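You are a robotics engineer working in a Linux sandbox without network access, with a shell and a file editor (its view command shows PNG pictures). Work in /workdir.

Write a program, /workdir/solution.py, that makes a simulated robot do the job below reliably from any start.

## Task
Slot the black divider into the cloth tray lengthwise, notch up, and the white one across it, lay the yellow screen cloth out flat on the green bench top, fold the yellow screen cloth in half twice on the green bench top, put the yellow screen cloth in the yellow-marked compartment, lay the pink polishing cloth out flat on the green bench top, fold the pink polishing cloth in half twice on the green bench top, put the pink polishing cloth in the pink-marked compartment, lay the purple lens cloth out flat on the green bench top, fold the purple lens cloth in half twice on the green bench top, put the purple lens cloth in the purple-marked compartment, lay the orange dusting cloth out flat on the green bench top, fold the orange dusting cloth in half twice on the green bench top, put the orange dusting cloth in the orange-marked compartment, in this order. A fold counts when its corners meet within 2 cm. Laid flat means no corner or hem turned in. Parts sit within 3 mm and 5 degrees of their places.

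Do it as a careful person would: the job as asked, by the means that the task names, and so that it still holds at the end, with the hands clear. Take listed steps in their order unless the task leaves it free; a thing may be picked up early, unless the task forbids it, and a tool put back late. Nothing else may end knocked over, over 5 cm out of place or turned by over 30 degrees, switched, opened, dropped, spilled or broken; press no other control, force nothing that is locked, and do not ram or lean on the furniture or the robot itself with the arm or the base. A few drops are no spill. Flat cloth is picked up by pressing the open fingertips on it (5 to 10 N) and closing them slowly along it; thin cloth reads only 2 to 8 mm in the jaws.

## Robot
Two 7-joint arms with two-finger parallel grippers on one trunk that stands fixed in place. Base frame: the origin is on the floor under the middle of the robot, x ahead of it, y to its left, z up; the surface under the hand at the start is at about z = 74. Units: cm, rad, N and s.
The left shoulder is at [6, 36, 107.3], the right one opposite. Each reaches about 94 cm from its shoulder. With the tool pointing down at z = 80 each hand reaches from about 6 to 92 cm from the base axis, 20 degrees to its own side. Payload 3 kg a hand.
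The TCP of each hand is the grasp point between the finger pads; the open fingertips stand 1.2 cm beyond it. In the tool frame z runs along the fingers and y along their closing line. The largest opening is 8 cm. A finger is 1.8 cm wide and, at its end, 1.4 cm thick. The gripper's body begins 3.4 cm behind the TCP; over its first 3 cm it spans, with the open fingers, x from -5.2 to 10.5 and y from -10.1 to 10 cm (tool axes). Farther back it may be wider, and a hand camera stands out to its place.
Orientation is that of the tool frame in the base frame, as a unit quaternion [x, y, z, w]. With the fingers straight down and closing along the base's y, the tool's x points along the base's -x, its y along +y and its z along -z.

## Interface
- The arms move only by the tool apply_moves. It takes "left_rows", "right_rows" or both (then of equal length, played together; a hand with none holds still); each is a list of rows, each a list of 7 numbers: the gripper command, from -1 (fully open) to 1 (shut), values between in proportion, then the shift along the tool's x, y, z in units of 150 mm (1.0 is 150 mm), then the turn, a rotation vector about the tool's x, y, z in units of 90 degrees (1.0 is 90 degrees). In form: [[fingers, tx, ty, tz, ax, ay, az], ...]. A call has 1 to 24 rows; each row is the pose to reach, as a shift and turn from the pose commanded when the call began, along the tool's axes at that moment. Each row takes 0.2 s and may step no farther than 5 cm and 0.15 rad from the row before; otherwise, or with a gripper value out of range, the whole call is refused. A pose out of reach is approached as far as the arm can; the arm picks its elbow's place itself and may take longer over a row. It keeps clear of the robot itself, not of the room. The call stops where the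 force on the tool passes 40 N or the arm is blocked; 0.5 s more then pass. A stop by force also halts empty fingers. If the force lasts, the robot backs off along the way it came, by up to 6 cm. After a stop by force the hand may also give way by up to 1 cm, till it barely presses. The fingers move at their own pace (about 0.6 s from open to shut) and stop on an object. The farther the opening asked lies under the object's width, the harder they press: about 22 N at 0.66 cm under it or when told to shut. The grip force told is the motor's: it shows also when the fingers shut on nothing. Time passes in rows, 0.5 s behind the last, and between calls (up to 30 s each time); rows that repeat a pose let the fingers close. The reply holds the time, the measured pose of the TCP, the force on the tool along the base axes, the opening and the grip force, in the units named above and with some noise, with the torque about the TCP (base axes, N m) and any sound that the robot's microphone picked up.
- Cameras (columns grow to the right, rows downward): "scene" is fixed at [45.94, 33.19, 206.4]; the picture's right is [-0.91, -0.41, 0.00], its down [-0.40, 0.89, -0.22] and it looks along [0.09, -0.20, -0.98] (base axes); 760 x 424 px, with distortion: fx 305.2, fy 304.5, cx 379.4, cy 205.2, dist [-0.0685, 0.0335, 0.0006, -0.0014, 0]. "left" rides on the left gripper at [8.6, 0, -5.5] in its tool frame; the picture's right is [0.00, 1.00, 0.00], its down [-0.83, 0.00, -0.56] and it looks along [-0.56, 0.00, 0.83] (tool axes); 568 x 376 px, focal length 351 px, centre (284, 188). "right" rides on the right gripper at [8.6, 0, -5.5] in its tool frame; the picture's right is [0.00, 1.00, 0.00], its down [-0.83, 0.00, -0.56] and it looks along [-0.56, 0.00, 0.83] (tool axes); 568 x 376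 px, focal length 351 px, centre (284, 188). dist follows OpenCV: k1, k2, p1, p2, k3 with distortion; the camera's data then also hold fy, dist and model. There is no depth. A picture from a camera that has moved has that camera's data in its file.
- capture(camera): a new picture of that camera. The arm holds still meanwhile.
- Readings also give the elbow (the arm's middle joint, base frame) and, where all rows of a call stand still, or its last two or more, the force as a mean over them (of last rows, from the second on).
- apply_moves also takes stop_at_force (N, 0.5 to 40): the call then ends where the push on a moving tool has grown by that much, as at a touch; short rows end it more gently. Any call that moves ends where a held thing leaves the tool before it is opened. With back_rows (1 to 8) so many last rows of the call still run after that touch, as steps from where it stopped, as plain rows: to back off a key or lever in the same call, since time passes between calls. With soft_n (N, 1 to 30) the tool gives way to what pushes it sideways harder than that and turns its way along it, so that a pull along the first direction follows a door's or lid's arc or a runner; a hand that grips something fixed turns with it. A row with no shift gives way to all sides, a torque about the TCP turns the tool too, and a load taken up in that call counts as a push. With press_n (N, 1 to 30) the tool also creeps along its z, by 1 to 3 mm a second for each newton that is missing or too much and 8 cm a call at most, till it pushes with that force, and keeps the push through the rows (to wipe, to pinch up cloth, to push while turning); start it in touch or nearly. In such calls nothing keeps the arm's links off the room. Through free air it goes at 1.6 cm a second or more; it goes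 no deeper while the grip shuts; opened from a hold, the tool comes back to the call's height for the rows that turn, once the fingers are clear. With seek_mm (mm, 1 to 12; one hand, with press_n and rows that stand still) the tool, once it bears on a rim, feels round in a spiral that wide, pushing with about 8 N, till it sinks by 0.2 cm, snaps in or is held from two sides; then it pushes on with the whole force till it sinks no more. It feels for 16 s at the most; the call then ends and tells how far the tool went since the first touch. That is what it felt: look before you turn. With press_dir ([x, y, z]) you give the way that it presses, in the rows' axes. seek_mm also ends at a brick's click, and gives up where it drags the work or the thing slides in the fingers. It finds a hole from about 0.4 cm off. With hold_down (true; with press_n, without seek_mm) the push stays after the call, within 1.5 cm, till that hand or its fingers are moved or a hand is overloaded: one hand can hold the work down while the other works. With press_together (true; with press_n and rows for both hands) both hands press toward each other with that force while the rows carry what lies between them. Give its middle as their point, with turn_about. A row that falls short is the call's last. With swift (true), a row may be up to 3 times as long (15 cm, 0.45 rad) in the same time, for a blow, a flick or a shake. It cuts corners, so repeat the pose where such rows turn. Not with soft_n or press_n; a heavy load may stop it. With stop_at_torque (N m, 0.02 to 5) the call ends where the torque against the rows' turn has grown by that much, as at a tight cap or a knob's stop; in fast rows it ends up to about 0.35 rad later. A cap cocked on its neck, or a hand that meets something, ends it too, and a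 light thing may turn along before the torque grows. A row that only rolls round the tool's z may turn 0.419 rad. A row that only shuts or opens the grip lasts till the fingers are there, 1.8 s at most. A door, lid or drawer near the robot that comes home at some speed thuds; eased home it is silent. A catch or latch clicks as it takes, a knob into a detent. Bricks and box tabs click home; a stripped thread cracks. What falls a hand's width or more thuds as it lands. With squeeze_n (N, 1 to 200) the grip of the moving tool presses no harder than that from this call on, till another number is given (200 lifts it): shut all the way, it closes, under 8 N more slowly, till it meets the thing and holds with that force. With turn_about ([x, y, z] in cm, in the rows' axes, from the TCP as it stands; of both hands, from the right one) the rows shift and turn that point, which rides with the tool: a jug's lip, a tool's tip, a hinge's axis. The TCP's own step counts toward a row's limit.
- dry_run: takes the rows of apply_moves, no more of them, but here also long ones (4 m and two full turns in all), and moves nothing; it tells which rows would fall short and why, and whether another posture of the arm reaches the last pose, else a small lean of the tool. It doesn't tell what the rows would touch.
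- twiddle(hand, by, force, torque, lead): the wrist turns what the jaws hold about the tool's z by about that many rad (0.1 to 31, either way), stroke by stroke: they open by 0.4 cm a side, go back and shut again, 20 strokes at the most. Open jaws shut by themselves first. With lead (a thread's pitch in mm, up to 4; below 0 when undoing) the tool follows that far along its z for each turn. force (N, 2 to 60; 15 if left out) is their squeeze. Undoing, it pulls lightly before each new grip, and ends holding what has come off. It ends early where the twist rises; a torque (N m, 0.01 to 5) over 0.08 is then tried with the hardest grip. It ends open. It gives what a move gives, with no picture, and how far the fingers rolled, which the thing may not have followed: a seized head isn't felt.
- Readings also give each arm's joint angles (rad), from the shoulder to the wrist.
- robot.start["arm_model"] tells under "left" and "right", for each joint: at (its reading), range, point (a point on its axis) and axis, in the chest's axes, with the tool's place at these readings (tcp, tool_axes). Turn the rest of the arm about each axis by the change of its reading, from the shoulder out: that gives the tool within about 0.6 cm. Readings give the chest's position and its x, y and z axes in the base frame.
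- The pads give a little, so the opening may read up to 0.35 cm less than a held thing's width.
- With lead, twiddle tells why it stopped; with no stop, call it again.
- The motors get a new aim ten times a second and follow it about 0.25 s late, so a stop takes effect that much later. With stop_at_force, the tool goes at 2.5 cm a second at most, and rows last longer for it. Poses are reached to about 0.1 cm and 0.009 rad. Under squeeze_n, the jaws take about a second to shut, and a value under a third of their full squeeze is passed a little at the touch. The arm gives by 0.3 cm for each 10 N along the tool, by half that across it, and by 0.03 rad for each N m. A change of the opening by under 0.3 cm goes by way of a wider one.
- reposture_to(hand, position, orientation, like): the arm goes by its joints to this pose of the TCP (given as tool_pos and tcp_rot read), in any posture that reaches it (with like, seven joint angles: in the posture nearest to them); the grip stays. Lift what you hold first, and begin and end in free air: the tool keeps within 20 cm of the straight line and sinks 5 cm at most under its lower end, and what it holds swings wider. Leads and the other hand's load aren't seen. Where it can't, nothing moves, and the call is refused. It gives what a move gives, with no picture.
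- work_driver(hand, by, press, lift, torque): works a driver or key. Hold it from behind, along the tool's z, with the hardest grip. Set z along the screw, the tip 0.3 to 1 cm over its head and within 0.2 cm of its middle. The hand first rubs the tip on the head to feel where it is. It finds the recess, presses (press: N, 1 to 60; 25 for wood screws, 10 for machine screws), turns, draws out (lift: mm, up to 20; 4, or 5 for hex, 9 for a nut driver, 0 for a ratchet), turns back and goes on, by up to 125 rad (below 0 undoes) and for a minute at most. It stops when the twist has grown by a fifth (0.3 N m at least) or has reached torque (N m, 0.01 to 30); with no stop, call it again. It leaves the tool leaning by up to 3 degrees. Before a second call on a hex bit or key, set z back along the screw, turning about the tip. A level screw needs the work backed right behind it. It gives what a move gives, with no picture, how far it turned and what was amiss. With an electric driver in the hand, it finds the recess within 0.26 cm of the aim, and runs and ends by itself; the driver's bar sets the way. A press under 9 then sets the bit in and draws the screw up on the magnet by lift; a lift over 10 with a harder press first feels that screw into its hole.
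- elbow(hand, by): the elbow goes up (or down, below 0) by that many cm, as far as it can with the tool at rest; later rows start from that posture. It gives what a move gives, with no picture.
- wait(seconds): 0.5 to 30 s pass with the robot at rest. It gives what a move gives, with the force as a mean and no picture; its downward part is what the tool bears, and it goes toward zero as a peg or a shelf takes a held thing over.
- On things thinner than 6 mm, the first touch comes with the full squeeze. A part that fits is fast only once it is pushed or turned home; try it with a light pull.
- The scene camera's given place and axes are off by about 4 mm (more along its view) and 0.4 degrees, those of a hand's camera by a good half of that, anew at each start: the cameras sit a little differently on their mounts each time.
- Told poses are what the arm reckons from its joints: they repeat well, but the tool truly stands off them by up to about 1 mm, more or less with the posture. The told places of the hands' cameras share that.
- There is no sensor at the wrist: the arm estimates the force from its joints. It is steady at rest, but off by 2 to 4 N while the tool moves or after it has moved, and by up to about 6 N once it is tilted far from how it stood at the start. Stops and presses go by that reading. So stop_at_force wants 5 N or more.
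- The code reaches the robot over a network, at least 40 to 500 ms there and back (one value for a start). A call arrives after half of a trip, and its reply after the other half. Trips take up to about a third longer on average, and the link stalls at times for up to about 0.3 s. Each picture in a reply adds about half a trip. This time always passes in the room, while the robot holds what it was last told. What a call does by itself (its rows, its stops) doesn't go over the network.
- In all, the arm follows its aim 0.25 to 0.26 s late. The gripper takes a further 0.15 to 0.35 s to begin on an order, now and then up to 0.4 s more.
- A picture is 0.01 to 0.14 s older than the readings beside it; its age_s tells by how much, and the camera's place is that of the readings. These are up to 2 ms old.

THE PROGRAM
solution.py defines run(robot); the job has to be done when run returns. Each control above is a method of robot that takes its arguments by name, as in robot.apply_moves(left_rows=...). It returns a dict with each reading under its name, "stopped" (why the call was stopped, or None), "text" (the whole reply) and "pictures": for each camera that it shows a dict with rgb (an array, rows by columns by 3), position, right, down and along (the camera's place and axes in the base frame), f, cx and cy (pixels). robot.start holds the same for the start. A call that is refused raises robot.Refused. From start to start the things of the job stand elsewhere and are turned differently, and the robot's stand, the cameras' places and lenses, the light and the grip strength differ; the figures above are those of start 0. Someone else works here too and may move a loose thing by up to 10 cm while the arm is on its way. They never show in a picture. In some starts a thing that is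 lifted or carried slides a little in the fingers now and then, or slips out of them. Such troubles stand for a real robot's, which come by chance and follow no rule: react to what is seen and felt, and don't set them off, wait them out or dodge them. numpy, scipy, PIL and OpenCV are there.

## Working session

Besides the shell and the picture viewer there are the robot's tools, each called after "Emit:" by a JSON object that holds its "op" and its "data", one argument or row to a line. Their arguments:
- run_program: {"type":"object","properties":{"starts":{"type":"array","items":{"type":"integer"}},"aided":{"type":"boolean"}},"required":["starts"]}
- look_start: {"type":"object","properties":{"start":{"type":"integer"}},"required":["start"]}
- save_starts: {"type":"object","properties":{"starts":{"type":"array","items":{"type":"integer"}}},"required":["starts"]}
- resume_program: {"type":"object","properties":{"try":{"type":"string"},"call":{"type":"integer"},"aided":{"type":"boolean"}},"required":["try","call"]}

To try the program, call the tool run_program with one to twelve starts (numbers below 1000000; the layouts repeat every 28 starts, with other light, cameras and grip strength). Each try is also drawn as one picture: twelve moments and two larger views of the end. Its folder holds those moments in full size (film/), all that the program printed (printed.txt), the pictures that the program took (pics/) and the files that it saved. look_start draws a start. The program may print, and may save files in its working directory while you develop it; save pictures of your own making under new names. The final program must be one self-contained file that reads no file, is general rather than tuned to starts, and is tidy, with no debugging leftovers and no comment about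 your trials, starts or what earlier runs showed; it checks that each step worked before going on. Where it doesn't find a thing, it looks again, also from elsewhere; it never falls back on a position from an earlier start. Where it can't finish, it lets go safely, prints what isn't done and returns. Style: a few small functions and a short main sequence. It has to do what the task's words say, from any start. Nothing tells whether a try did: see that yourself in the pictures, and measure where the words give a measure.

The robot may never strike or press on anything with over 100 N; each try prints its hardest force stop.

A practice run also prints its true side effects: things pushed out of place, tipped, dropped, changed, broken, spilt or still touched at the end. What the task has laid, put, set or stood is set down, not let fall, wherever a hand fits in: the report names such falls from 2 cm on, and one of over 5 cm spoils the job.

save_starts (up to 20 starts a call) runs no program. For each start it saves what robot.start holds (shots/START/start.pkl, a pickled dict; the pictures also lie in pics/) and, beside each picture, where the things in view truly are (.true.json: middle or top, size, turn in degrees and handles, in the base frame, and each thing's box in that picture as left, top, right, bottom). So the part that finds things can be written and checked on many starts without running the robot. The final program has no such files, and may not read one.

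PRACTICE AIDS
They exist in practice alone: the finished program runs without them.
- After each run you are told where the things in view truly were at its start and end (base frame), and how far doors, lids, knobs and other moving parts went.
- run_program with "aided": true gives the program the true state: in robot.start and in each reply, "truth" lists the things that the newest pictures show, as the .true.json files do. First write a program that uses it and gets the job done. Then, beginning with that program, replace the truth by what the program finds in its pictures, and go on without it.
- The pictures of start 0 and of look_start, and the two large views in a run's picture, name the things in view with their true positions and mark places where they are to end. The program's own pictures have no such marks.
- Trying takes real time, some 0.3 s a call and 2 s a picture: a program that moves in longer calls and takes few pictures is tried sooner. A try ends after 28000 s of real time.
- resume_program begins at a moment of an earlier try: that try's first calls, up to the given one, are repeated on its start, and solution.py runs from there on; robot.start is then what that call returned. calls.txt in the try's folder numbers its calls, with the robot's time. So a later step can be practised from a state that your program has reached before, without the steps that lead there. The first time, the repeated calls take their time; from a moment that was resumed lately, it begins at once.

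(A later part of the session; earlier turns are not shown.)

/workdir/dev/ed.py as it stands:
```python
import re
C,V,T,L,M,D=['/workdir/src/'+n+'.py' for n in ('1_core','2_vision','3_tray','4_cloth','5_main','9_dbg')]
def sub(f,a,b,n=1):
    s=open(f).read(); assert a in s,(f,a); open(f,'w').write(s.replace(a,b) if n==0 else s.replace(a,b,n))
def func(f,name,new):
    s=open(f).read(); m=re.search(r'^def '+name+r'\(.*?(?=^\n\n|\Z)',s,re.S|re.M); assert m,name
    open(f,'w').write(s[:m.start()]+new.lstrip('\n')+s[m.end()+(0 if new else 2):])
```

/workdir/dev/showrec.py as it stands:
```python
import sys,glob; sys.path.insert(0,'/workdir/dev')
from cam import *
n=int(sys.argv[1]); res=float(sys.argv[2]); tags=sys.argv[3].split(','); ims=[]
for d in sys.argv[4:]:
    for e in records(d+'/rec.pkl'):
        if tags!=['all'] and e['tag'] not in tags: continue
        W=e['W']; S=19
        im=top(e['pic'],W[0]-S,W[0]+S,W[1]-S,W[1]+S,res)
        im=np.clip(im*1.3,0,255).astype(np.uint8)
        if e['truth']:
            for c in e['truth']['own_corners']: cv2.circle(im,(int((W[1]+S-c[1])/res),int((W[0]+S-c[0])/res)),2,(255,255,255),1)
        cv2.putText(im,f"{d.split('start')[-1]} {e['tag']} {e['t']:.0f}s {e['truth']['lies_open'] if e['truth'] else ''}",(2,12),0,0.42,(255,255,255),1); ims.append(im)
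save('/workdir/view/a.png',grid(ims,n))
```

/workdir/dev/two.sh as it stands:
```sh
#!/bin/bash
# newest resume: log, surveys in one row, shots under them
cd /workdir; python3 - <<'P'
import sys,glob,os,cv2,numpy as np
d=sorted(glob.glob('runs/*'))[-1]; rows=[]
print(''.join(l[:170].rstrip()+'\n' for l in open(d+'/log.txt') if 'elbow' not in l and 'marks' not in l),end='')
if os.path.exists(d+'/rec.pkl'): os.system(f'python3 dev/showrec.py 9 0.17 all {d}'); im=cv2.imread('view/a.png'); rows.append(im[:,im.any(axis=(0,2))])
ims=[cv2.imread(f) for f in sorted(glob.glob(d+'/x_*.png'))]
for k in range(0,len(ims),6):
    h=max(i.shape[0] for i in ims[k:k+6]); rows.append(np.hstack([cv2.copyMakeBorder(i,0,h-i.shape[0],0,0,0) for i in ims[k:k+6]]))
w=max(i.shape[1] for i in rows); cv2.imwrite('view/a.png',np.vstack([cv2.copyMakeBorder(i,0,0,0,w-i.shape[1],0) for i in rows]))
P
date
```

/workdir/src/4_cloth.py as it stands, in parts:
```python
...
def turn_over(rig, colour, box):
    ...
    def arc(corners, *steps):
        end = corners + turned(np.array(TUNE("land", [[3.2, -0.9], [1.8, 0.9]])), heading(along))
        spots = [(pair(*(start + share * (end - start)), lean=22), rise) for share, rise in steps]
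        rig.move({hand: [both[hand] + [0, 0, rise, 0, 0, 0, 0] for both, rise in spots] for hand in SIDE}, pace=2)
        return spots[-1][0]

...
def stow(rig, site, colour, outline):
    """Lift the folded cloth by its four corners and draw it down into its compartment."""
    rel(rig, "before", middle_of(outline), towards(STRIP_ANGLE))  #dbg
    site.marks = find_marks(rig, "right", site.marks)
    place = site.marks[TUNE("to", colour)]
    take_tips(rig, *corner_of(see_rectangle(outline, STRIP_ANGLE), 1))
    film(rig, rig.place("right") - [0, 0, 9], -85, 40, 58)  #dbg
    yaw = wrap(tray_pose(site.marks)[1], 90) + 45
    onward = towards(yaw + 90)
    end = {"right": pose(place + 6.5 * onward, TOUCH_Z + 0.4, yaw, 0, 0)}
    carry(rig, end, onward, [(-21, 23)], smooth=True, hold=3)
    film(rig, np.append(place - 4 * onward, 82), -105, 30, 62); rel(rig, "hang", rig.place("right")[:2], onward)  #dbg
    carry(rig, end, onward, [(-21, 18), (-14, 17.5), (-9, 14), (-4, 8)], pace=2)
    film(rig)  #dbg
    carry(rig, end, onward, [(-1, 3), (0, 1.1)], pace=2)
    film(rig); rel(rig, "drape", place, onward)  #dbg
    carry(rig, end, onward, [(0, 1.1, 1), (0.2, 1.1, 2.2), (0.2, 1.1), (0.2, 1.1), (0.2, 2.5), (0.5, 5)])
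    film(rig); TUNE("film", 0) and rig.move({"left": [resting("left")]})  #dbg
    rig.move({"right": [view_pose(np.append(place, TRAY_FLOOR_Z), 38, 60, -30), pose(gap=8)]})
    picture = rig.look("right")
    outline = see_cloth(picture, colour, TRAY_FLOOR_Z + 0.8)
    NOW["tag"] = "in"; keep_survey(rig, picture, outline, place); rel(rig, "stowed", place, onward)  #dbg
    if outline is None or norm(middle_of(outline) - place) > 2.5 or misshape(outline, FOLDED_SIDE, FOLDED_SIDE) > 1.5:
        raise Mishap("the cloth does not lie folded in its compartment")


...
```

Emit:
{"op": "resume_program", "data": {
  "try": "046_start32",
  "call": 134,
  "aided": true
}}

```text
start 32: the program ran to its end; ended at 463 s after 58 calls; force stops 0; side effects: none; picture: runs/107_start32/film.png
truly, at the start (base frame, cm): black divider middle [68.6, 5.7, 76.5], turned -80.0 degrees; white divider middle [73.8, 6.6, 76.5], turned -80.0 degrees; yellow screen cloth middle [35.2, 27.4, 75.7], its own corners [[38.9, 26.5, 74.1], [34.3, 35.1, 74.1], [31.3, 21.8, 74.6], [36.6, 16.1, 74.2]], 22% lying open; green bench top top [63.0, 2.5, 74.0], turned 90.0 degrees; yellow-marked compartment top [36.3, -22.8, 74.4], turned -90.0 degrees; pink polishing cloth middle [37.8, 51.6, 75.8], its own corners [[39.9, 44.9, 74.1], [32.3, 53.0, 74.1], [33.4, 63.5, 74.1], [42.4, 48.2, 74.2]], 38% lying open; pink-marked compartment top [53.7, -22.8, 74.4], turned -90.0 degrees; purple lens cloth middle [59.2, 52.7, 75.5], its own corners [[61.9, 57.5, 74.1], [56.0, 63.1, 74.1], [49.4, 58.6, 75.8], [58.7, 49.1, 74.1]], 38% lying open; purple-marked compartment top [36.3, -39.2, 74.4], turned -90.0 degrees; orange dusting cloth middle [64.5, 19.1, 77.4], its own corners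 [[62.5, 12.9, 74.9], [57.1, 19.4, 74.1], [61.9, 18.4, 78.7], [74.6, 16.9, 77.0]], 23% lying open; orange-marked compartment top [53.7, -39.2, 74.4], turned -90.0 degrees; divider stand middle [71.2, 6.1, 75.0], turned -80.0 degrees; cloth tray middle [45.0, -31.0, 76.0], turned -90.0 degrees
truly, at the end (base frame, cm): black divider middle [68.7, 5.8, 76.5], turned -80.0 degrees; white divider middle [73.7, 6.6, 76.5], turned -80.0 degrees; yellow screen cloth middle [34.5, -20.9, 75.3], its own corners [[28.8, -16.7, 75.5], [28.9, -17.1, 75.8], [30.4, -15.5, 76.3], [29.4, -15.0, 76.0]], 24% lying open; green bench top top [63.0, 2.5, 74.0], turned 90.0 degrees; yellow-marked compartment top [36.3, -22.8, 74.4], turned -90.0 degrees; pink polishing cloth middle [37.8, 51.6, 75.8], its own corners [[39.9, 44.9, 74.1], [32.3, 53.0, 74.1], [33.4, 63.5, 74.1], [42.4, 48.2, 74.2]], 38% lying open; pink-marked compartment top [53.7, -22.8, 74.4], turned -90.0 degrees; purple lens cloth middle [59.2, 52.7, 75.5], its own corners [[61.9, 57.5, 74.1], [56.0, 63.1, 74.1], [49.4, 58.6, 75.8], [58.7, 49.1, 74.1]], 38% lying open; purple-marked compartment top [36.3, -39.2, 74.4], turned -90.0 degrees; orange dusting cloth middle [84.3, 33.4, 76.1], its own corners [[79.6, 31.6, 74.1], [77.7, 32.6, 74.1], [78.4, 37.2, 74.2], [85.6, 31.7, 74.1]], 25% lying open; orange-marked compartment top [53.7, -39.2, 74.4], turned -90.0 degrees; cloth tray middle [45.0, -31.0, 76.0], turned -90.0 degrees
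```

```bash
cd /workdir && bash dev/two.sh
```

```text
   scoop 355.9 {'right': (74.01, 0.29)}
   grips 0.29 26.6 [-0.5 -0.  -0.1]
   rel near pair [[24.5, 1.2, 0.1], [24.7, 1.1, 0.4], [1.4, 5.0, 3.2], [1.4, 4.9, 2.5]] 23.8
   rel turned up [[24.6, 1.2, 0.1], [24.8, 1.4, 0.5], [0.8, 0.5, 1.6], [1.4, 0.6, 1.6]] 24.1
   rel strip [[-1.2, -0.3, 0.1], [-0.9, -0.1, 0.5], [-25.0, 0.5, 1.6], [-24.4, 0.6, 1.6]] 24.1
   scoop 375.2 {'right': (74.0, 0.16)}
   grips 0.16 27.9 [0.3 0.  0.7]
   rel scooped [[-4.9, 0.6, 1.7], [-5.8, -0.8, 0.3], [-25.0, 0.5, 1.6], [-24.5, 0.5, 1.6]] 20.1
   pinch 385.7 0 [75.45] [(6.1, 0.29)]
   grips 0.29 4.9 [-10.6  -0.8   0.6] 0.16 27.8 [ 0.2 -0.1  0.7]
   ends moved [[-0.7, -0.6], [0.5, 0.5]]
   grips 0.39 7.5 [-8.5 -0.   4.4] 0.16 27.4 [0.3 0.  0.8]
   rel land [[2.3, 1.4, 1.5], [1.6, -0.3, 0.3], [0.4, -0.2, 0.2], [0.5, -0.2, 0.1]] 2.8
 survey yellow f2 t 404.2 area 155 (0.26, 76.3) [0.2 1.2 1.3 1.4 1.6 1.7]
  shape [12.   12.42 12.97 12.53] blunt 0.31 ragged 0.22
   rel laid [[1.1, 1.0, 1.0], [1.2, -0.4, 0.8], [-0.0, -0.1, 0.8], [0.0, -0.2, 0.6]] 1.7
   rel pressed 1.16 [[1.0, 1.0, 0.9], [1.2, -0.4, 0.8], [-0.0, -0.1, 0.8], [0.0, -0.2, 0.6]] 1.6
   rel pressed 0.72 [[0.9, 0.5, 1.0], [1.1, -0.5, 0.8], [-0.0, -0.1, 0.7], [0.0, -0.2, 0.6]] 1.3
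 survey yellow f2 t 425.4 area 156 (0.27, 75.7) [0.1 1.  1.1 1.2 1.2 1.3]
  shape [12.33 12.42 12.82 12.54] blunt 0.35 ragged 0.35
   rel before [[-5.0, -5.7, 1.0], [-4.8, -6.6, 0.8], [-6.0, -6.4, 0.7], [-5.9, -6.5, 0.6]] 1.3
   scoop 443.9 {'right': (74.03, 0.52)}
    up 0.52 [[1.2, -0.1, -1.2], [1.3, 0.0, -0.9], [0.2, 0.1, -1.1], [0.1, 0.2, 0.7]]
   grips 0.52 2.9 [0.1 0.2 0.6]
   rel hang [[-0.1, 1.3, 25.8], [0.1, 1.4, 25.5], [0.1, 0.1, 25.9], [0.1, -0.0, 23.9]] 2.3
   rel drape [[6.4, 1.2, 4.0], [6.6, 1.2, 3.6], [6.6, 0.0, 4.1], [6.6, -0.2, 2.1]] 2.4
 survey yellow in t 462.9 area 180 (0.24, 77.1) [0.5 1.2 1.9 2.2 2.2 2.2]
   rel stowed [[9.2, 1.2, 1.8], [9.5, 1.0, 1.5], [10.3, -0.6, 2.0], [9.3, -1.0, 2.3]] 2.2
  shape [14.13 14.01 13.17 12.69] blunt 1.16 ragged 1.09
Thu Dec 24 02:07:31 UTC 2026
```

View /workdir/view/a.png

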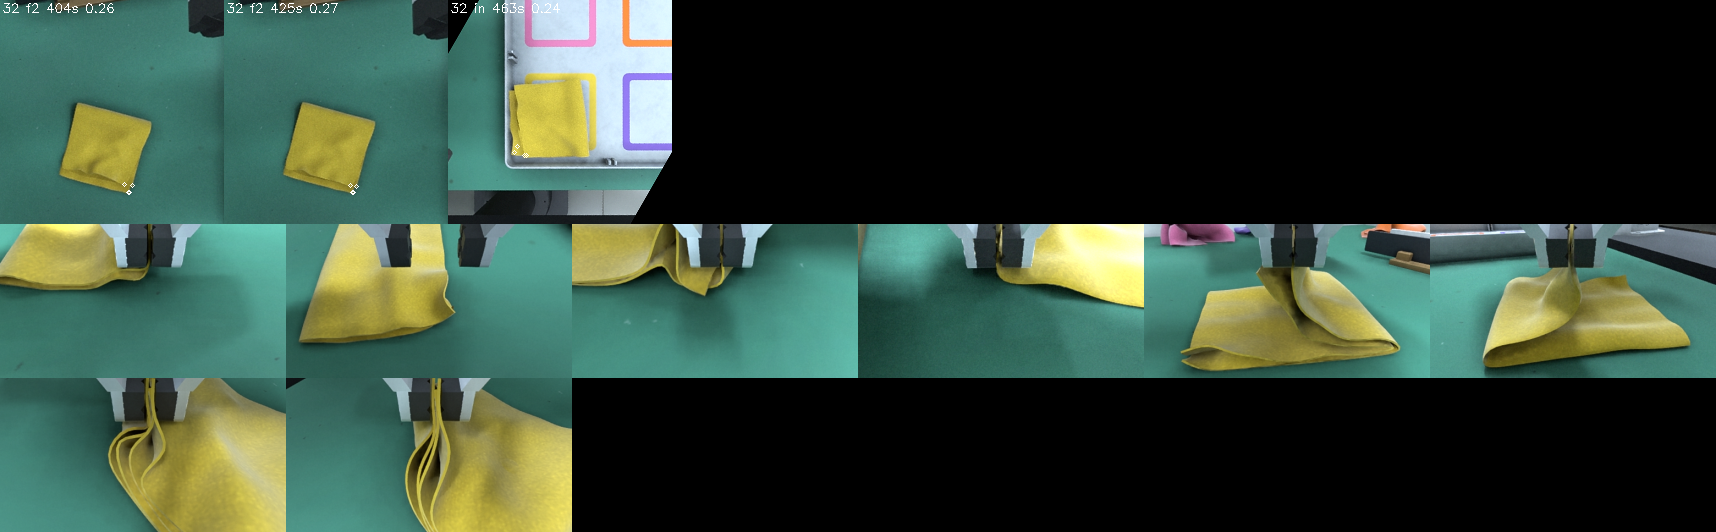

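```bash
cd /workdir && python3 dev/showrec.py 3 0.08 f2,in runs/107_start32; cat dev/showrec.py; cat dev/setup32.py dev/r11.py; cat src/2_vision.py
```

```text
import sys,glob; sys.path.insert(0,'/workdir/dev')
from cam import *
n=int(sys.argv[1]); res=float(sys.argv[2]); tags=sys.argv[3].split(','); ims=[]
for d in sys.argv[4:]:
    for e in records(d+'/rec.pkl'):
        if tags!=['all'] and e['tag'] not in tags: continue
        W=e['W']; S=19
        im=top(e['pic'],W[0]-S,W[0]+S,W[1]-S,W[1]+S,res)
        im=np.clip(im*1.3,0,255).astype(np.uint8)
        if e['truth']:
            for c in e['truth']['own_corners']: cv2.circle(im,(int((W[1]+S-c[1])/res),int((W[0]+S-c[0])/res)),2,(255,255,255),1)
        cv2.putText(im,f"{d.split('start')[-1]} {e['tag']} {e['t']:.0f}s {e['truth']['lies_open'] if e['truth'] else ''}",(2,12),0,0.42,(255,255,255),1); ims.append(im)
save('/workdir/view/a.png',grid(ims,n))
def setup(robot, colour='yellow', off=0):
    rig = Rig(robot); NOW['col'] = colour
    rig.mount = {h: np.array(m) for h, m in {'left': [-0.014, -0.12, 0.048, -0.215, 0.088, 0.006], 'right': [0.286, -0.242, -0.017, 0.093, -0.191, 0.006]}.items()}
    return rig, Site(dict(zip(COLOURS, np.array([45, -31 + off]) + np.array([[-8.7, 8.2], [8.7, 8.2], [-8.7, -8.2], [8.7, -8.2]]))))
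def run(robot):
  try:
    rig, site = setup(robot); colour = 'yellow'; NOW['tune'].update(V)
    outline = see_cloth(rig.look('left'), colour); box = see_rectangle(outline, STRIP_ANGLE); along = unit(box[2] + box[3] - box[0] - box[1])
    rig.move({"left": [pose(box[0] + 22 * LEFTWARD, BENCH_Z + 30, pitch=0)]})
    NOW['order'] = list(np.argsort(-np.array(tc(rig)['own_corners'])[:, 2]))
    for share in V.get('press', (0.3, 0.7)): pat(rig, "right", box[2] + share * (box[3] - box[2]) - 1 * along, heading(along))
    stow(rig, site, colour, outline)
  except Exception: log(traceback.format_exc()[-300:])
# ------------------------------------------------------------------ vision

# Lowest hue, highest hue and lowest saturation.
TINTS = {"yellow": (42, 80, 0.45), "pink": (305, 358, 0.22), "purple": (238, 290, 0.25),
         "orange": (5, 28.5, 0.42), "green": (130, 190, 0.3), "brown": (28.5, 48, 0.27)}


def remounted(picture, error):
    """The picture with its camera shifted and turned by an error given in the camera's axes."""
    axes = np.array([picture["right"], picture["down"], picture["along"]], float)
    right, down, along = Rotation.from_rotvec(error[3:], degrees=True).as_matrix() @ axes
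    return dict(picture, position=picture["position"] + error[:3] @ axes, right=right, down=down, along=along)


def project(picture, points):
    """Pixels at which 3D points show."""
    seen = (points - picture["position"]) @ np.array([picture["right"], picture["down"], picture["along"]]).T
    return picture["f"] * seen[:, :2] / np.maximum(seen[:, 2:], 1e-3) + [picture["cx"] - 0.5, picture["cy"] - 0.5]


def rays(picture, pixels):
    slope = (np.reshape(pixels, (-1, 2)) - [picture["cx"] - 0.5, picture["cy"] - 0.5]) / picture["f"]
    return slope @ np.array([picture["right"], picture["down"]]) + picture["along"]


def on_level(picture, pixels, z):
    """Where pixels lie on the level plane at height z."""
    ray, eye = rays(picture, pixels), picture["position"]
    return np.float32(eye[:2] + ray[:, :2] * (z - eye[2]) / np.minimum(ray[:, 2:], -1e-3))


def hsv(picture):
    return cv2.split(cv2.cvtColor(cv2.GaussianBlur(np.float32(picture["rgb"]) / 255, (0, 0), 0.8), cv2.COLOR_RGB2HSV))


def tint_mask(picture, colour, against_grey=False):
    low, high, pale = TINTS[colour]
    if against_grey:
        cast = np.median(picture["rgb"], axis=(0, 1))
        picture = dict(picture, rgb=picture["rgb"] / cast * cast.mean())
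        low, high, pale = low - 6, high + 8, 0.2
    hue, saturation, value = hsv(picture)
    return np.uint8((hue > low) & (hue < high) & (saturation > pale) & (saturation * value > 0.03))


def square(size):
    return np.ones((size, size), np.uint8)


def contours(mask, mode=cv2.RETR_EXTERNAL):
    return [c for c in cv2.findContours(mask, mode, cv2.CHAIN_APPROX_NONE)[0] if len(c) > 40]


def middle_of(outline):
    moments = cv2.moments(np.float32(outline))
    return np.array([moments["m10"], moments["m01"]]) / moments["m00"]


def see_marks(picture):
    """Middles of the tray's coloured frames that show whole, by colour."""
    marks = {}
    for colour in COLOURS:
        for contour in contours(tint_mask(picture, colour), cv2.RETR_LIST):
            outline = on_level(picture, contour, TRAY_FLOOR_Z)
            area, box = cv2.contourArea(outline), np.prod(cv2.minAreaRect(outline)[1])
            if cv2.contourArea(contour, oriented=True) > 0 and 85 < area < 135 and area > 0.93 * box:
                marks[colour] = middle_of(outline)
    return marks


def see_bars(picture, shade, top_z):
    """Black or white bars standing over the bench, each as (middle, direction, length) of its top edge."""
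    _, saturation, value = hsv(picture)
    green = tint_mask(picture, "green")
    if not green.any():
        return []
    ground = green | tint_mask(picture, "brown")
    bright = value > 0.7 * np.median(value[green > 0])
    bars = []
    for contour in contours(cv2.morphologyEx(np.uint8((saturation < 0.27) & (bright == (shade == "white"))),
                                             cv2.MORPH_OPEN, square(3))):
        blob = cv2.drawContours(np.zeros_like(green), [contour], 0, 1, -1)
        around = cv2.dilate(blob, square(11)) > cv2.dilate(blob, square(7))
        outline = on_level(picture, contour, top_z)
        _, size, angle = cv2.minAreaRect(outline)
        if max(size) < 12 or min(size) > 7 or ground[around].mean() < 0.55:
            continue
        angle += 90 * (size[0] < size[1])
        along, across = turned(outline - picture["position"][:2], -angle).T
        far = np.percentile(across, 90 if across.mean() > 0 else 10)
        middle = [(along.min() + along.max()) / 2, far - 0.15 * np.sign(far)]
        bars.append((picture["position"][:2] + turned(middle, angle), angle, np.ptp(along)))
    return bars


def see_cloth(picture, colour, z=BENCH_Z + 0.15):
    """Outline of a cloth that lies at height z, or None."""
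    core = cv2.morphologyEx(tint_mask(picture, colour), cv2.MORPH_OPEN, square(3))
    solid = cv2.erode(core, square(21))
    outlines = [on_level(picture, contour, z) for contour in contours(core)
                if (cv2.drawContours(np.zeros_like(core), [contour], 0, 1, -1) & solid).any()]
    outlines = [outline for outline in outlines if 25 < cv2.contourArea(outline) < 900]
    return max(outlines, key=cv2.contourArea, default=None)


def see_notch(picture, middle, angle, z):
    """Where a bar's face is cut through at height z, or None."""
    along = np.arange(-8, 8, 0.04)
    points = np.array([[*(middle + step * towards(angle)), z + rise] for rise in (-0.3, 0, 0.3) for step in along])
    pixels = np.float32(project(picture, points)).reshape(3, -1, 2)
    face = cv2.remap(np.float32(picture["rgb"]), pixels, None, cv2.INTER_LINEAR).mean(axis=0)
    before, after = np.roll(face, 16, axis=0), np.roll(face, -16, axis=0)
    narrowness = norm(face - (before + after) / 2) - norm(before - after)
    peak = narrowness.argmax()
    contrast = norm(face - (before + after)[peak] / 2) * (np.abs(along - along[peak]) < 0.64)
    log("   notch", narrowness[peak], along[peak])  #dbg
    return middle + along[contrast > contrast.max() / 2].mean() * towards(angle) if narrowness[peak] > 18 else None


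def see_corners(outline):
    """Sharp outward corners of an outline, each as (tip, one edge's direction, the other's)."""
    ring = outline if cv2.contourArea(outline, oriented=True) > 0 else outline[::-1]
    ring = np.vstack([ring, ring[:1]])
    run = np.append(0, np.cumsum(norm(np.diff(ring, axis=0))))
    ring = np.column_stack([np.interp(np.arange(0, run[-1], 0.1), run, column) for column in ring.T])
    ahead = unit(np.roll(ring, -35, axis=0) - np.roll(ring, -6, axis=0))
    behind = unit(np.roll(ring, 35, axis=0) - np.roll(ring, 6, axis=0))
    chord = unit(np.roll(ring, -20, axis=0) - np.roll(ring, 20, axis=0))
    bulge = np.sum((ring - np.roll(ring, 20, axis=0)) * turned(chord, -90), axis=1)
    peaks = (bulge > 0.8) & (bulge == np.max([np.roll(bulge, shift) for shift in range(-15, 16)], axis=0))
    return list(zip(ring[peaks], ahead[peaks], behind[peaks]))


def see_rectangle(outline, ahead=0):
    """Corners of the four-sided fit to an outline, looking ahead: near left, near right, far right, far left."""
    middle, _, angle = cv2.minAreaRect(outline)
    angle = ahead + wrap(angle - ahead, 90)
    lines = []
    for quarter in range(4):
        out, along = turned(outline - middle, -angle - 90 - 90 * quarter).T
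        side = (out > 0.5 * out.max()) & (np.abs(along) < 0.8 * along.max())
        slope, offset = np.polyfit(along[side], out[side], 1)
        lines.append([*turned([1, -slope], angle + 90 + 90 * quarter), -offset])
    meets = np.cross(lines, np.roll(lines, -1, axis=0))
    return middle + meets[:, :2] / meets[:, 2:]
```

View /workdir/view/a.png

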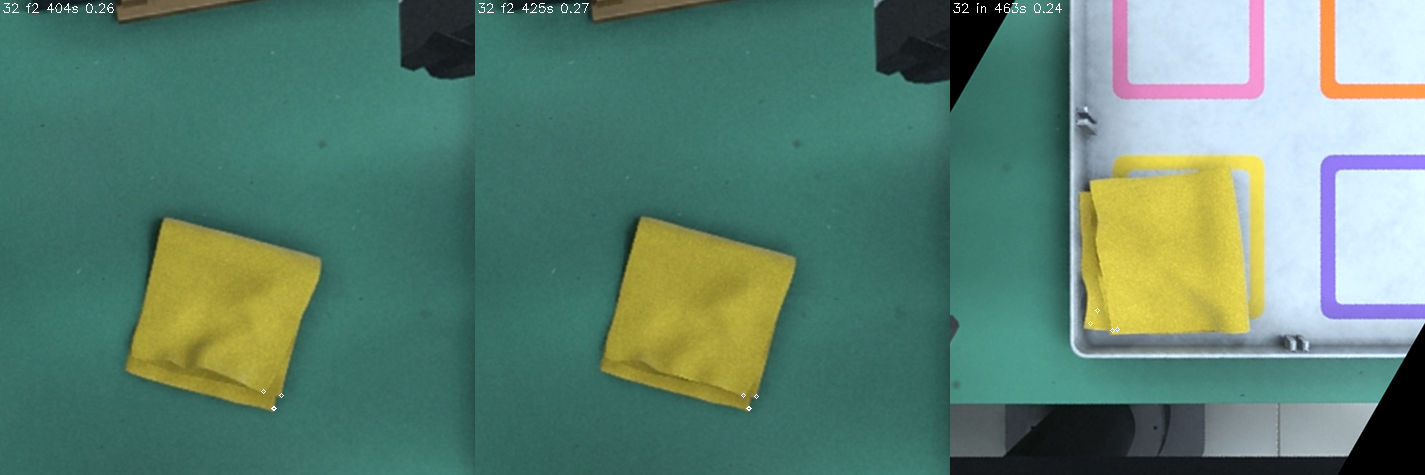

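```bash
cd /workdir && python3 - <<'E'
exec(open('dev/ed.py').read())
sub(L,'[[3.2, -0.9], [1.8, 0.9]]','[[2.3, -0.9], [0.9, 0.9]]')
sub(L,'place + 6.5 * onward','place + 4.5 * onward')
sub(L,'[(0, 1.1, 1), (0.2, 1.1, 2.2), (0.2, 1.1), (0.2, 1.1), (0.2, 2.5), (0.5, 5)])','[(0, 1.1, 1), (0.5, 1.1, 2), (0.7, 1.1, 2.4), (0.7, 1.1), (2.4, 1.1), (2.4, 2.5), (2.4, 6)], pace=1.2)')
E
grep -h -E "MISHAP|!!|Error" runs/098*/log.txt | cut -c1-200; for s in 112 119 114 120; do echo == $s; grep -n -E "blocked|force on" runs/098_start$s/trace.txt | cut -c1-420 | head -4; done
```

```text
MISHAP 127.5 ('white',) the white divider is not in the fingers
MISHAP 549.9 ('yellow',) stopped in row 3 (left hand): the arm was blocked; the commanded pose is now the measured one
MISHAP 969.2 ('yellow',) the cloth is not in the fingers
MISHAP 766.3 ('yellow',) the cloth does not lie flat
MISHAP 1216.0 ('yellow',) the cloth would not open
MISHAP 668.4 ('yellow',) the first fold is uneven
   !! 761.0 {'left': 0.3447247471633714, 'right': 0.6361100680652659} 
MISHAP 810.5 ('yellow',) the cloth is not in the fingers
MISHAP 362.0 ('yellow',) the first fold is uneven
MISHAP 314.3 ('yellow',) the first fold is uneven
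MISHAP 571.1 ('yellow',) the cloth is not in the fingers
MISHAP 347.1 ('black',) the black divider would not go in
   !! 375.2 {'right': 5.833524399917458} 
   !! 376.4 {'right': 6.604179785840788} 
   !! 377.6 {'right': 7.081716800407148} 
MISHAP 380.1 ('black',) the black divider was not found
MISHAP 746.1 ('yellow',) the cloth does not lie flat
MISHAP 873.9 ('yellow',) the first fold is uneven
   !! 18.5 {'left': 8.839444678975628, 'right': 1.4555411364849842} 
MISHAP 817.2 ('yellow',) the cloth does not lie flat
   !! 19.8 {'left': 8.685670429340716, 'right': 1.3792026682108753} 
MISHAP 431.2 ('yellow',) the first fold is uneven
MISHAP 688.4 ('yellow',) the cloth is not in the fingers
MISHAP 343.6 ('yellow',) the first fold is uneven
   !! 376.0 {'left': 0.9018315722738616, 'right': 0.9721890588824077} 
MISHAP 513.3 ('yellow',) the first fold is uneven
MISHAP 356.5 ('black',) the black divider would not go in
MISHAP 392.3 ('black',) the black divider was not found
== 112
14:51.2 l [61.03 20.87 75.67  0.11 -0.11 -0.11  5.51] F[ 1.9  2.2 -0.1] q[ 0.04  0.64  0.2   2.09 -0.28  0.44  0.47] {'stop_at_force': 5} stopped in row 17 (left hand): the force on the tool changed by as much as was asked; the commanded pose now lies on the row's line, as far along as the tool got
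27:93.1 r [ 42.83 -31.23  79.92  -0.34   0.57  -0.23   0.38] F[-0.5  2.1 -1.3] q[ 0.07  0.17  0.04  2.8  -0.08  0.16  0.19] {'stop_at_force': 8} stopped in row 8 (right hand): the force on the tool changed by as much as was asked; the commanded pose now lies on the row's line, as far along as the tool got
29:108.9 r [ 42.58 -31.02  79.13   0.33  -4.36  -0.45   0.  ] F[-1.1  2.   0.6] q[ 0.05  0.2   0.07  2.75 -0.06  0.27  0.17] {'stop_at_force': 7} stopped in row 8 (right hand): the force on the tool changed by as much as was asked; the commanded pose now lies on the row's line, as far along as the tool got
48:156.1 r [ 45.05 -33.46  77.91  89.84  -0.     0.     0.38] F[-0.4 -3.1  1.3] q[ 0.05  0.28  0.01  2.72 -0.02  0.14 -1.49] {'stop_at_force': 8} stopped in row 14 (right hand): the force on the tool changed by as much as was asked; the commanded pose now lies on the row's line, as far along as the tool got
== 119
1:3.4 r [ 43.57 -31.89 112.95   7.11 -20.77   0.02   8.  ] F[-0.1  0.9 -1. ] q[-0.02 -0.32  0.12  2.22  0.02  1.61 -0.04] l [ 43.51  32.55 105.8  -51.54   0.1   -0.46   8.  ] F[0.8 0.1 0.8] q[ 0.42 -0.54 -0.31  2.61 -0.17  1.06 -0.66] {} stopped in row 8 (left hand): the arm was blocked (forearm on something outside); the commanded pose is now the measured one
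2:4.7 r [ 42.7  -30.56 114.72   8.75 -24.44  -0.22   8.  ] F[ 0.7  0.1 -0.1] q[-0.   -0.31  0.14  2.15  0.02  1.72 -0.04] l [ 43.86  37.42 105.91 -59.33   0.37  -0.19   8.  ] F[-0.1  0.4 -0.6] q[ 0.39 -0.55 -0.41  2.6  -0.23  1.06 -0.89] {} stopped in row 2 (left hand): the arm was blocked (forearm on something outside); the commanded pose is now the measured one
16:54.0 l [65.68  9.76 76.04 -0.34  0.   -0.23  5.51] F[-0.7 -0.5  1.5] q[ 0.36  0.78  0.06  1.77 -0.07  0.59  0.45] {'stop_at_force': 5} stopped in row 13 (left hand): the force on the tool changed by as much as was asked; the commanded pose now lies on the row's line, as far along as the tool got
29:97.3 r [ 42.79 -40.95  76.68  -0.11   0.34   0.11   0.35] F[ 0.5  0.7 -1.2] q[-0.14  0.3   0.01  2.77  0.01  0.07 -0.14] {'stop_at_force': 8} stopped in row 18 (right hand): the force on the tool changed by as much as was asked; the commanded pose now lies on the row's line, as far along as the tool got
== 114
14:64.0 l [66.24 28.36 75.92  0.12  0.34 -0.34  5.5 ] F[-0.8 -0.8  3.2] q[-0.05  0.7   0.17  1.96 -0.22  0.5   0.27] {'stop_at_force': 5} stopped in row 16 (left hand): the force on the tool changed by as much as was asked; the commanded pose now lies on the row's line, as far along as the tool got
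31:137.8 l [ 42.59 -26.18  79.03   0.11   0.     0.11   0.  ] F[ 0.5 -0.7  1.2] q[ 1.05  0.91 -0.01  1.43  0.01  0.81  1.03] {'stop_at_force': 7} stopped in row 9 (left hand): the force on the tool changed by as much as was asked; the commanded pose now lies on the row's line, as far along as the tool got
43:188.3 l [ 44.89 -23.94  78.3  -90.16  -0.16  -0.     0.38] F[ 2. -1.  0.] q[ 0.77  0.92  0.28  1.46 -0.31  0.8  -0.41] {'stop_at_force': 8} stopped in row 14 (left hand): the force on the tool changed by as much as was asked; the commanded pose now lies on the row's line, as far along as the tool got
45:204.6 l [ 44.92 -23.93  79.05 -90.33   0.73   0.41   0.  ] F[ 0.2 -0.1  1. ] q[ 0.76  0.9   0.28  1.48 -0.31  0.79 -0.41] {'stop_at_force': 7} stopped in row 10 (left hand): the force on the tool changed by as much as was asked; the commanded pose now lies on the row's line, as far along as the tool got
== 120
1:2.9 r [ 45.4  -32.1  111.68   6.93 -19.03  -0.23   7.99] F[ 1.8  0.7 -2.1] q[ 0.01 -0.28  0.09  2.21  0.01  1.54 -0.04] l [ 43.29  30.42 106.46 -47.39   0.09  -0.21   7.99] F[-1.4  0.3  0.7] q[ 0.45 -0.54 -0.28  2.6  -0.16  1.07 -0.55] {} stopped in row 8 (left hand): the arm was blocked (forearm on something outside); the commanded pose is now the measured one
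2:4.2 r [ 43.44 -30.98 113.81   7.94 -22.56  -0.05   7.99] F[2.2 0.2 0.4] q[ 0.02 -0.3   0.1   2.17  0.02  1.66 -0.03] l [ 43.76  35.42 106.07 -56.21   0.11  -0.46   7.99] F[-0.6  1.  -0.1] q[ 0.42 -0.55 -0.39  2.6  -0.22  1.07 -0.79] {} stopped in row 2 (left hand): the arm was blocked; the commanded pose is now the measured one
3:6.0 r [ 43.24 -30.87 114.02   8.28 -23.26  -0.17   7.99] F[ 1.5  0.7 -1.5] q[ 0.02 -0.3   0.1   2.17  0.02  1.68 -0.03] l [ 43.79  36.11 106.02 -56.82   0.02  -0.51   7.99] F[ 0.4  1.3 -0.8] q[ 0.35 -0.54 -0.34  2.6  -0.19  1.07 -0.84] {} stopped in row 1 (left hand): the arm was blocked; the commanded pose is now the measured one
17:55.5 l [65.13 14.99 75.68 -0.11  0.   -0.11  5.51] F[-1.2  0.4  0.3] q[ 0.31  0.73  0.03  1.87 -0.04  0.53  0.36] {'stop_at_force': 5} stopped in row 17 (left hand): the force on the tool changed by as much as was asked; the commanded pose now lies on the row's line, as far along as the tool got
```

```bash
cd /workdir && for d in runs/098*; do echo "== $d"; grep -E "hang |MISHAP|survey.* lay|hem flaw" $d/log.txt | sed -E 's/ margin.*//; s/\[[-0-9. ]+\] \[[-0-9. ]+\]//; s/ +/ /g; s/survey yellow lay//' | cut -c1-70 | tr '\n' '|'; echo; done
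```

```text
== runs/098_start112
MISHAP 127.5 ('white',) the white divider is not in the fingers| hem flaw 16.9 | hang left t 217.7 low -23.3| hang right t 251.5 low -27.5| hang left t 286.1 low -30.8|  t 311.3 area 262 (0.46, 76.9) [ 7.1 16.2 18.3 21.4 23.3 34.3]| hem flaw 2.4 |  t 350.4 area 588 (0.95, 76.0) [21.9 23.6 23.8 24.4 31.5 34.6]| hem flaw 13.6 | hang left t 392.4 low -16.7| hang right t 429.5 low -30.5|  t 469.2 area 315 (0.53, 77.1) [ 6.8 17.2 20.9 22.2 23.8 34.9]| hem flaw 2.2 | hang left t 511.3 low -22.7|MISHAP 549.9 ('yellow',) stopped in row 3 (left hand): the arm was blo| hem flaw 19.5 | hang left t 620.6 low -21.2| hang left t 647.3 low -21.2| hang left t 675.2 low -21.5| hang right t 706.5 low -32.9|  t 731.1 area 328 (0.54, 76.8) [10.5 13.4 19.7 20.8 23. 30.3]| hem flaw 3.4 |  t 774.2 area 536 (0.86, 76.5) [17.7 23. 23.5 24.3 28.2 33.9]| hem flaw 2.3 |  t 813.7 area 590 (0.94, 75.6) [24.1 24.2 24.6 24.9 34.4 34.7]| hem flaw 1.4 | hang left t 850.5 low -16.7| hang right t 883.4 low -31.4|  t 908.5 area 335 (0.57, 78.0) [ 5.8 17.1 22. 22.3 23. 34. ]| hem flaw 8.6 |  t 944.9 area 587 (0.95, 75.5) [21.2 23.2 24.6 25. 30.5 35.6]| hem flaw 1.1 |MISHAP 969.2 ('yellow',) the cloth is not in the fingers|
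== runs/098_start113
 hem flaw 17.9 | hang left t 189.5 low -27.5| hang right t 225.1 low -31.7|  t 256.0 area 311 (0.53, 76.6) [ 3.4 21.1 21.9 22.6 24.2 35. ]| hem flaw 6.8 |  t 300.5 area 577 (0.93, 76.2) [22.2 23.7 24.3 24.6 31.6 35.2]| hem flaw 17.2 | hang left t 337.3 low -19.4| hang right t 378.1 low -30.5|  t 403.5 area 313 (0.52, 77.3) [ 8.4 14.7 16.9 23.1 23.1 29.7]| hem flaw 5.7 | hang left t 441.1 low -26.3| hang right t 470.3 low -31.1|  t 504.8 area 283 (0.49, 77.0) [ 4.5 17.2 21.6 21.7 22.7 35.2]| hem flaw 7.8 |  t 543.4 area 591 (0.96, 75.2) [21.9 22.9 25.1 25.3 31.4 35.6]| hem flaw 1.0 |  t 583.6 area 599 (0.96, 75.6) [21.8 23.3 24.4 25.3 32.4 34.5]| hem flaw 5.1 |  t 622.8 area 616 (0.99, 75.4) [22.6 23.1 25.1 25.2 32.5 35.2]| hem flaw 1.1 | hang left t 660.4 low -17.9| hang right t 694.0 low -31.1|  t 728.9 area 382 (0.64, 75.9) [11.4 14.6 22.9 23.2 25. 35. ]| hem flaw 1.8 |  t 766.3 area 615 (0.99, 75.2) [23.1 23.2 23.9 24.8 31.8 35.2]|MISHAP 766.3 ('yellow',) the cloth does not lie flat| hem flaw 18.1 | hang left t 813.3 low -17.0| hang right t 856.1 low -23.0| hang left t 892.5 low -24.5| hang right t 936.2 low -29.0|  t 969.8 area 320 (0.53, 77.6) [11.1 12. 20.6 22.6 24. 27.9]| hem flaw 10.8 | hang left t 1009.6 low -27.2| hang right t 1045.3 low -23.3| hang left t 1081.4 low -23.9| hang right t 1119.9 low -28.1| hang left t 1148.2 low -32.0| hang left t 1175.5 low -32.3| hang left t 1202.2 low -32.3|MISHAP 1216.0 ('yellow',) the cloth would not open|
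== runs/098_start114
 hem flaw 16.4 | hang left t 256.6 low -29.0| hang left t 289.3 low -29.6|  t 320.3 area 272 (0.45, 77.0) [11.2 11.5 14. 22.4 22.7 32.6]| hem flaw 9.7 | hang left t 367.4 low -27.5| hang right t 406.9 low -29.3|  t 445.0 area 353 (0.57, 77.4) [10.4 12.3 15.6 22.5 23. 33.1]| hem flaw 5.2 |  t 488.4 area 511 (0.81, 76.5) [12.6 23.7 24.3 24.3 24.7 34.3]| hem flaw 1.0 | hang left t 531.4 low -21.2| hang right t 561.5 low -30.8|  t 588.2 area 273 (0.47, 77.1) [ 7.4 15. 21.5 21.8 22. 33.9]| hem flaw 6.6 |  t 629.6 area 620 (0.98, 75.6) [24.5 24.8 24.8 24.9 34. 35.9]| hem flaw 0.9 |MISHAP 668.4 ('yellow',) the first fold is uneven| hem flaw 7.7 |  t 725.2 area 271 (0.45, 76.1) [ 2.2 3.6 22.7 24.7 24.8 26.6]| hem flaw 8.1 |  t 770.5 area 275 (0.44, 77.1) [ 1.3 2. 24.2 24.3 25.2 25.4]| hem flaw 7.2 |MISHAP 810.5 ('yellow',) the cloth is not in the fingers|
== runs/098_start115
 hem flaw 16.0 | hang left t 181.8 low -26.9| hang right t 217.0 low -32.9|  t 245.9 area 286 (0.47, 76.9) [ 9. 13.8 18.5 22.7 24.6 34.8]| hem flaw 4.9 |  t 285.5 area 607 (0.97, 75.6) [23.4 23.6 25. 25. 32.5 35.9]| hem flaw 0.8 |  t 322.4 area 605 (0.95, 75.5) [23.3 24. 24.3 24.6 32.9 35.1]| hem flaw 1.4 |MISHAP 362.0 ('yellow',) the first fold is uneven| hem flaw 10.9 | hang left t 411.7 low -19.1| hang right t 451.9 low -33.2|  t 480.6 area 306 (0.51, 77.0) [11.8 12.9 20.5 22.3 22.5 35.2]| hem flaw 4.1 |  t 518.8 area 573 (0.9, 75.6) [22. 23.1 23.4 23.5 30.6 34.3]| hem flaw 2.5 |  t 553.9 area 611 (0.96, 75.7) [23.2 24.1 24.7 24.7 33.5 34.9]| hem flaw 2.5 | rel hang [[-1.9, -5.5, 7.7], [-0.3, -4.2, 4.3], [-0.3, -5.2, 5.0], [0|
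== runs/098_start116
 hem flaw 16.9 | hang left t 185.1 low -27.2| hang right t 214.0 low -31.7|  t 238.1 area 326 (0.55, 76.2) [ 5.7 17.2 22.7 22.8 24.4 35.4]| hem flaw 4.1 |  t 275.9 area 615 (0.99, 75.0) [24.2 24.7 25.3 25.3 34.7 35.7]| hem flaw 1.0 |MISHAP 314.3 ('yellow',) the first fold is uneven| hem flaw 9.1 | hang left t 358.3 low -22.1| hang right t 392.1 low -30.5|  t 417.0 area 324 (0.53, 77.7) [10.9 14.3 20.9 21.1 24.3 33. ]| hem flaw 1.2 |  t 456.7 area 621 (1.0, 74.7) [24.3 25. 25.1 25.1 35. 35.4]| hem flaw 0.7 |MISHAP 571.1 ('yellow',) the cloth is not in the fingers|
== runs/098_start117
MISHAP 347.1 ('black',) the black divider would not go in|MISHAP 380.1 ('black',) the black divider was not found|
== runs/098_start118
 hem flaw 17.6 | hang left t 185.3 low -26.9| hang right t 215.4 low -30.8|  t 240.5 area 362 (0.62, 76.5) [ 6.3 16.8 21.9 23. 23.7 34.7]| hem flaw 8.6 |  t 281.5 area 546 (0.9, 76.7) [18. 22.4 24.5 25. 27.9 34.9]| hem flaw 0.8 |  t 321.6 area 559 (0.92, 75.9) [19.2 23.8 24.1 25.1 32. 33. ]| hem flaw 3.6 | hang left t 364.4 low -14.0| hang right t 400.5 low -29.9|  t 434.5 area 415 (0.69, 77.1) [ 7.9 17.5 17.5 20.3 22.5 32.9]| hem flaw 22.4 | hang left t 472.4 low -19.1| hang right t 503.5 low -30.5|  t 529.8 area 305 (0.52, 77.1) [11.2 11.5 19.3 21.9 24.1 28. ]| hem flaw 7.5 |  t 567.9 area 587 (0.96, 76.7) [22.8 23.3 24.8 25.3 33.2 34.7]| hem flaw 1.1 |  t 606.6 area 591 (0.98, 75.0) [23.6 24.5 24.6 24.7 34.3 34.6]| hem flaw 1.0 | hang left t 648.6 low -17.9| hang right t 686.0 low -29.9|  t 711.8 area 286 (0.49, 77.0) [11.6 13.3 18.3 23.5 24.4 30.1]| hem flaw 1.9 |  t 746.1 area 274 (0.47, 77.1) [10.7 12.7 16.7 22.2 23. 29.6]|MISHAP 746.1 ('yellow',) the cloth does not lie flat| hem flaw 5.7 |  t 795.8 area 589 (0.97, 76.0) [23. 24.2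 24.5 25. 33.6 34.7]| hem flaw 0.8 |  t 832.1 area 600 (1.0, 75.0) [23.3 23.5 25.2 25.3 33.3 35.5]| hem flaw 0.5 |MISHAP 873.9 ('yellow',) the first fold is uneven|
== runs/098_start119
 hem flaw 17.0 | hang left t 177.9 low -15.5| hang right t 206.9 low -28.4| hang left t 234.6 low -29.6|  t 267.6 area 293 (0.48, 78.0) [ 6.8 13. 17.9 21.7 22. 25.8]| hem flaw 9.8 | hang left t 310.7 low -24.5| hang right t 342.0 low -31.1|  t 367.9 area 297 (0.5, 76.9) [ 8.2 14.2 21. 22.3 23.9 32.1]| hem flaw 4.3 |  t 416.9 area 532 (0.87, 76.8) [18.7 22.4 23.9 24.9 29.3 33.8]| hem flaw 8.5 | hang left t 459.4 low -15.5| hang right t 499.2 low -31.4|  t 526.9 area 367 (0.62, 76.3) [ 7.4 15.4 21.5 22.8 24.2 35. ]| hem flaw 8.7 |  t 568.0 area 529 (0.85, 76.7) [18.9 22. 22.1 25. 28.9 33.1]| hem flaw 3.0 |  t 606.1 area 600 (0.97, 76.0) [21.5 23.5 23.6 24.7 31.3 34.5]| hem flaw 7.1 |  t 644.5 area 597 (0.96, 76.0) [21.6 22.4 24.7 24.8 30.6 35.2]| hem flaw 1.3 | hang left t 681.2 low -17.6| hang right t 723.0 low -24.8| hang right t 753.1 low -29.6|  t 776.8 area 361 (0.59, 76.8) [10.4 13.3 18.2 22.5 23.5 30.9]| hem flaw 3.3 |  t 817.2 area 596 (0.96, 75.6) [23.4 24. 24.2 24.4 33.9 34. ]|MISHAP 817.2 ('yellow',) the cloth does not lie flat|
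== runs/098_start120
 hem flaw 17.5 | hang left t 192.5 low -13.7| hang right t 223.4 low -29.0|  t 250.4 area 239 (0.41, 77.9) [ 6.2 10.8 16.5 18.2 21.5 28.4]| hem flaw 9.0 | hang left t 287.7 low -26.3| hang right t 323.2 low -31.7|  t 350.4 area 406 (0.68, 76.5) [12. 14.5 21.6 23.6 25.3 34.4]| hem flaw 0.8 |  t 390.5 area 607 (0.98, 75.1) [22.9 23.9 24.7 24.9 32.4 35.6]| hem flaw 1.0 |MISHAP 431.2 ('yellow',) the first fold is uneven| hem flaw 10.2 | hang left t 485.5 low -20.0| hang right t 516.2 low -30.2|  t 548.8 area 378 (0.64, 76.8) [12.1 12.7 22. 22.9 23.1 32.9]| hem flaw 26.6 | hang left t 587.5 low -19.7| hang right t 635.0 low -29.6|  t 659.2 area 326 (0.55, 77.5) [ 7.9 16.5 17.7 23.7 24.3 28.6]| hem flaw 5.4 |MISHAP 688.4 ('yellow',) the cloth is not in the fingers|
== runs/098_start121
 hem flaw 16.2 | hang left t 198.5 low -26.3| hang right t 239.6 low -31.1|  t 270.5 area 253 (0.42, 78.5) [10. 13.1 18.2 23. 23. 33.6]| hem flaw 4.2 |  t 311.5 area 629 (0.99, 75.2) [23.2 24.3 24.9 25.2 33.3 35.7]| hem flaw 1.1 |MISHAP 343.6 ('yellow',) the first fold is uneven| hem flaw 8.7 |  t 399.7 area 377 (0.6, 76.1) [ 4.3 13.3 22.3 24.4 25.2 28.5]| hem flaw 1.9 |  t 438.0 area 590 (0.91, 75.6) [21.4 23.7 24.2 24.6 32.6 33.7]| hem flaw 2.1 |  t 478.4 area 626 (0.99, 75.5) [23.2 24.3 24.8 25.1 33.6 35.2]| hem flaw 1.2 |MISHAP 513.3 ('yellow',) the first fold is uneven|
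== runs/098_start122
 hem flaw 17.5 | hang left t 251.9 low -27.2| hang right t 290.6 low -31.7|  t 320.7 area 258 (0.45, 77.5) [ 6.2 17. 21.8 22.1 22.5 34.7]| hem flaw 4.7 |  t 363.9 area 590 (0.95, 75.5) [22.8 24.2 24.8 25.1 33.4 35.2]| hem flaw 1.3 |  t 408.8 area 587 (0.93, 75.5) [23.6 23.7 24.4 24.6 33.1 35.1]| hem flaw 0.5 | hang left t 452.6 low -18.5| hang right t 491.7 low -30.2|  t 518.6 area 333 (0.55, 77.0) [12.1 12.8 18.1 23.4 24.5 30.1]| hem flaw 5.4 |  t 562.7 area 552 (0.88, 76.4) [18.4 24.5 24.9 25.1 30.5 34.8]| hem flaw 1.0 |  t 605.9 area 612 (0.99, 75.0) [23.3 23.9 24.8 24.9 32.9 35.5]| hem flaw 0.8 |  t 649.3 area 621 (0.99, 75.3) [23.8 24.9 24.9 25. 34.2 35.4]| hem flaw 1.0 | rel hang [[-0.9, -5.4, 6.0], [-1.2, 2.3, 19.2], [-0.7, -4.2, 2.9], [0|
== runs/098_start123
MISHAP 356.5 ('black',) the black divider would not go in|MISHAP 392.3 ('black',) the black divider was not found|
```

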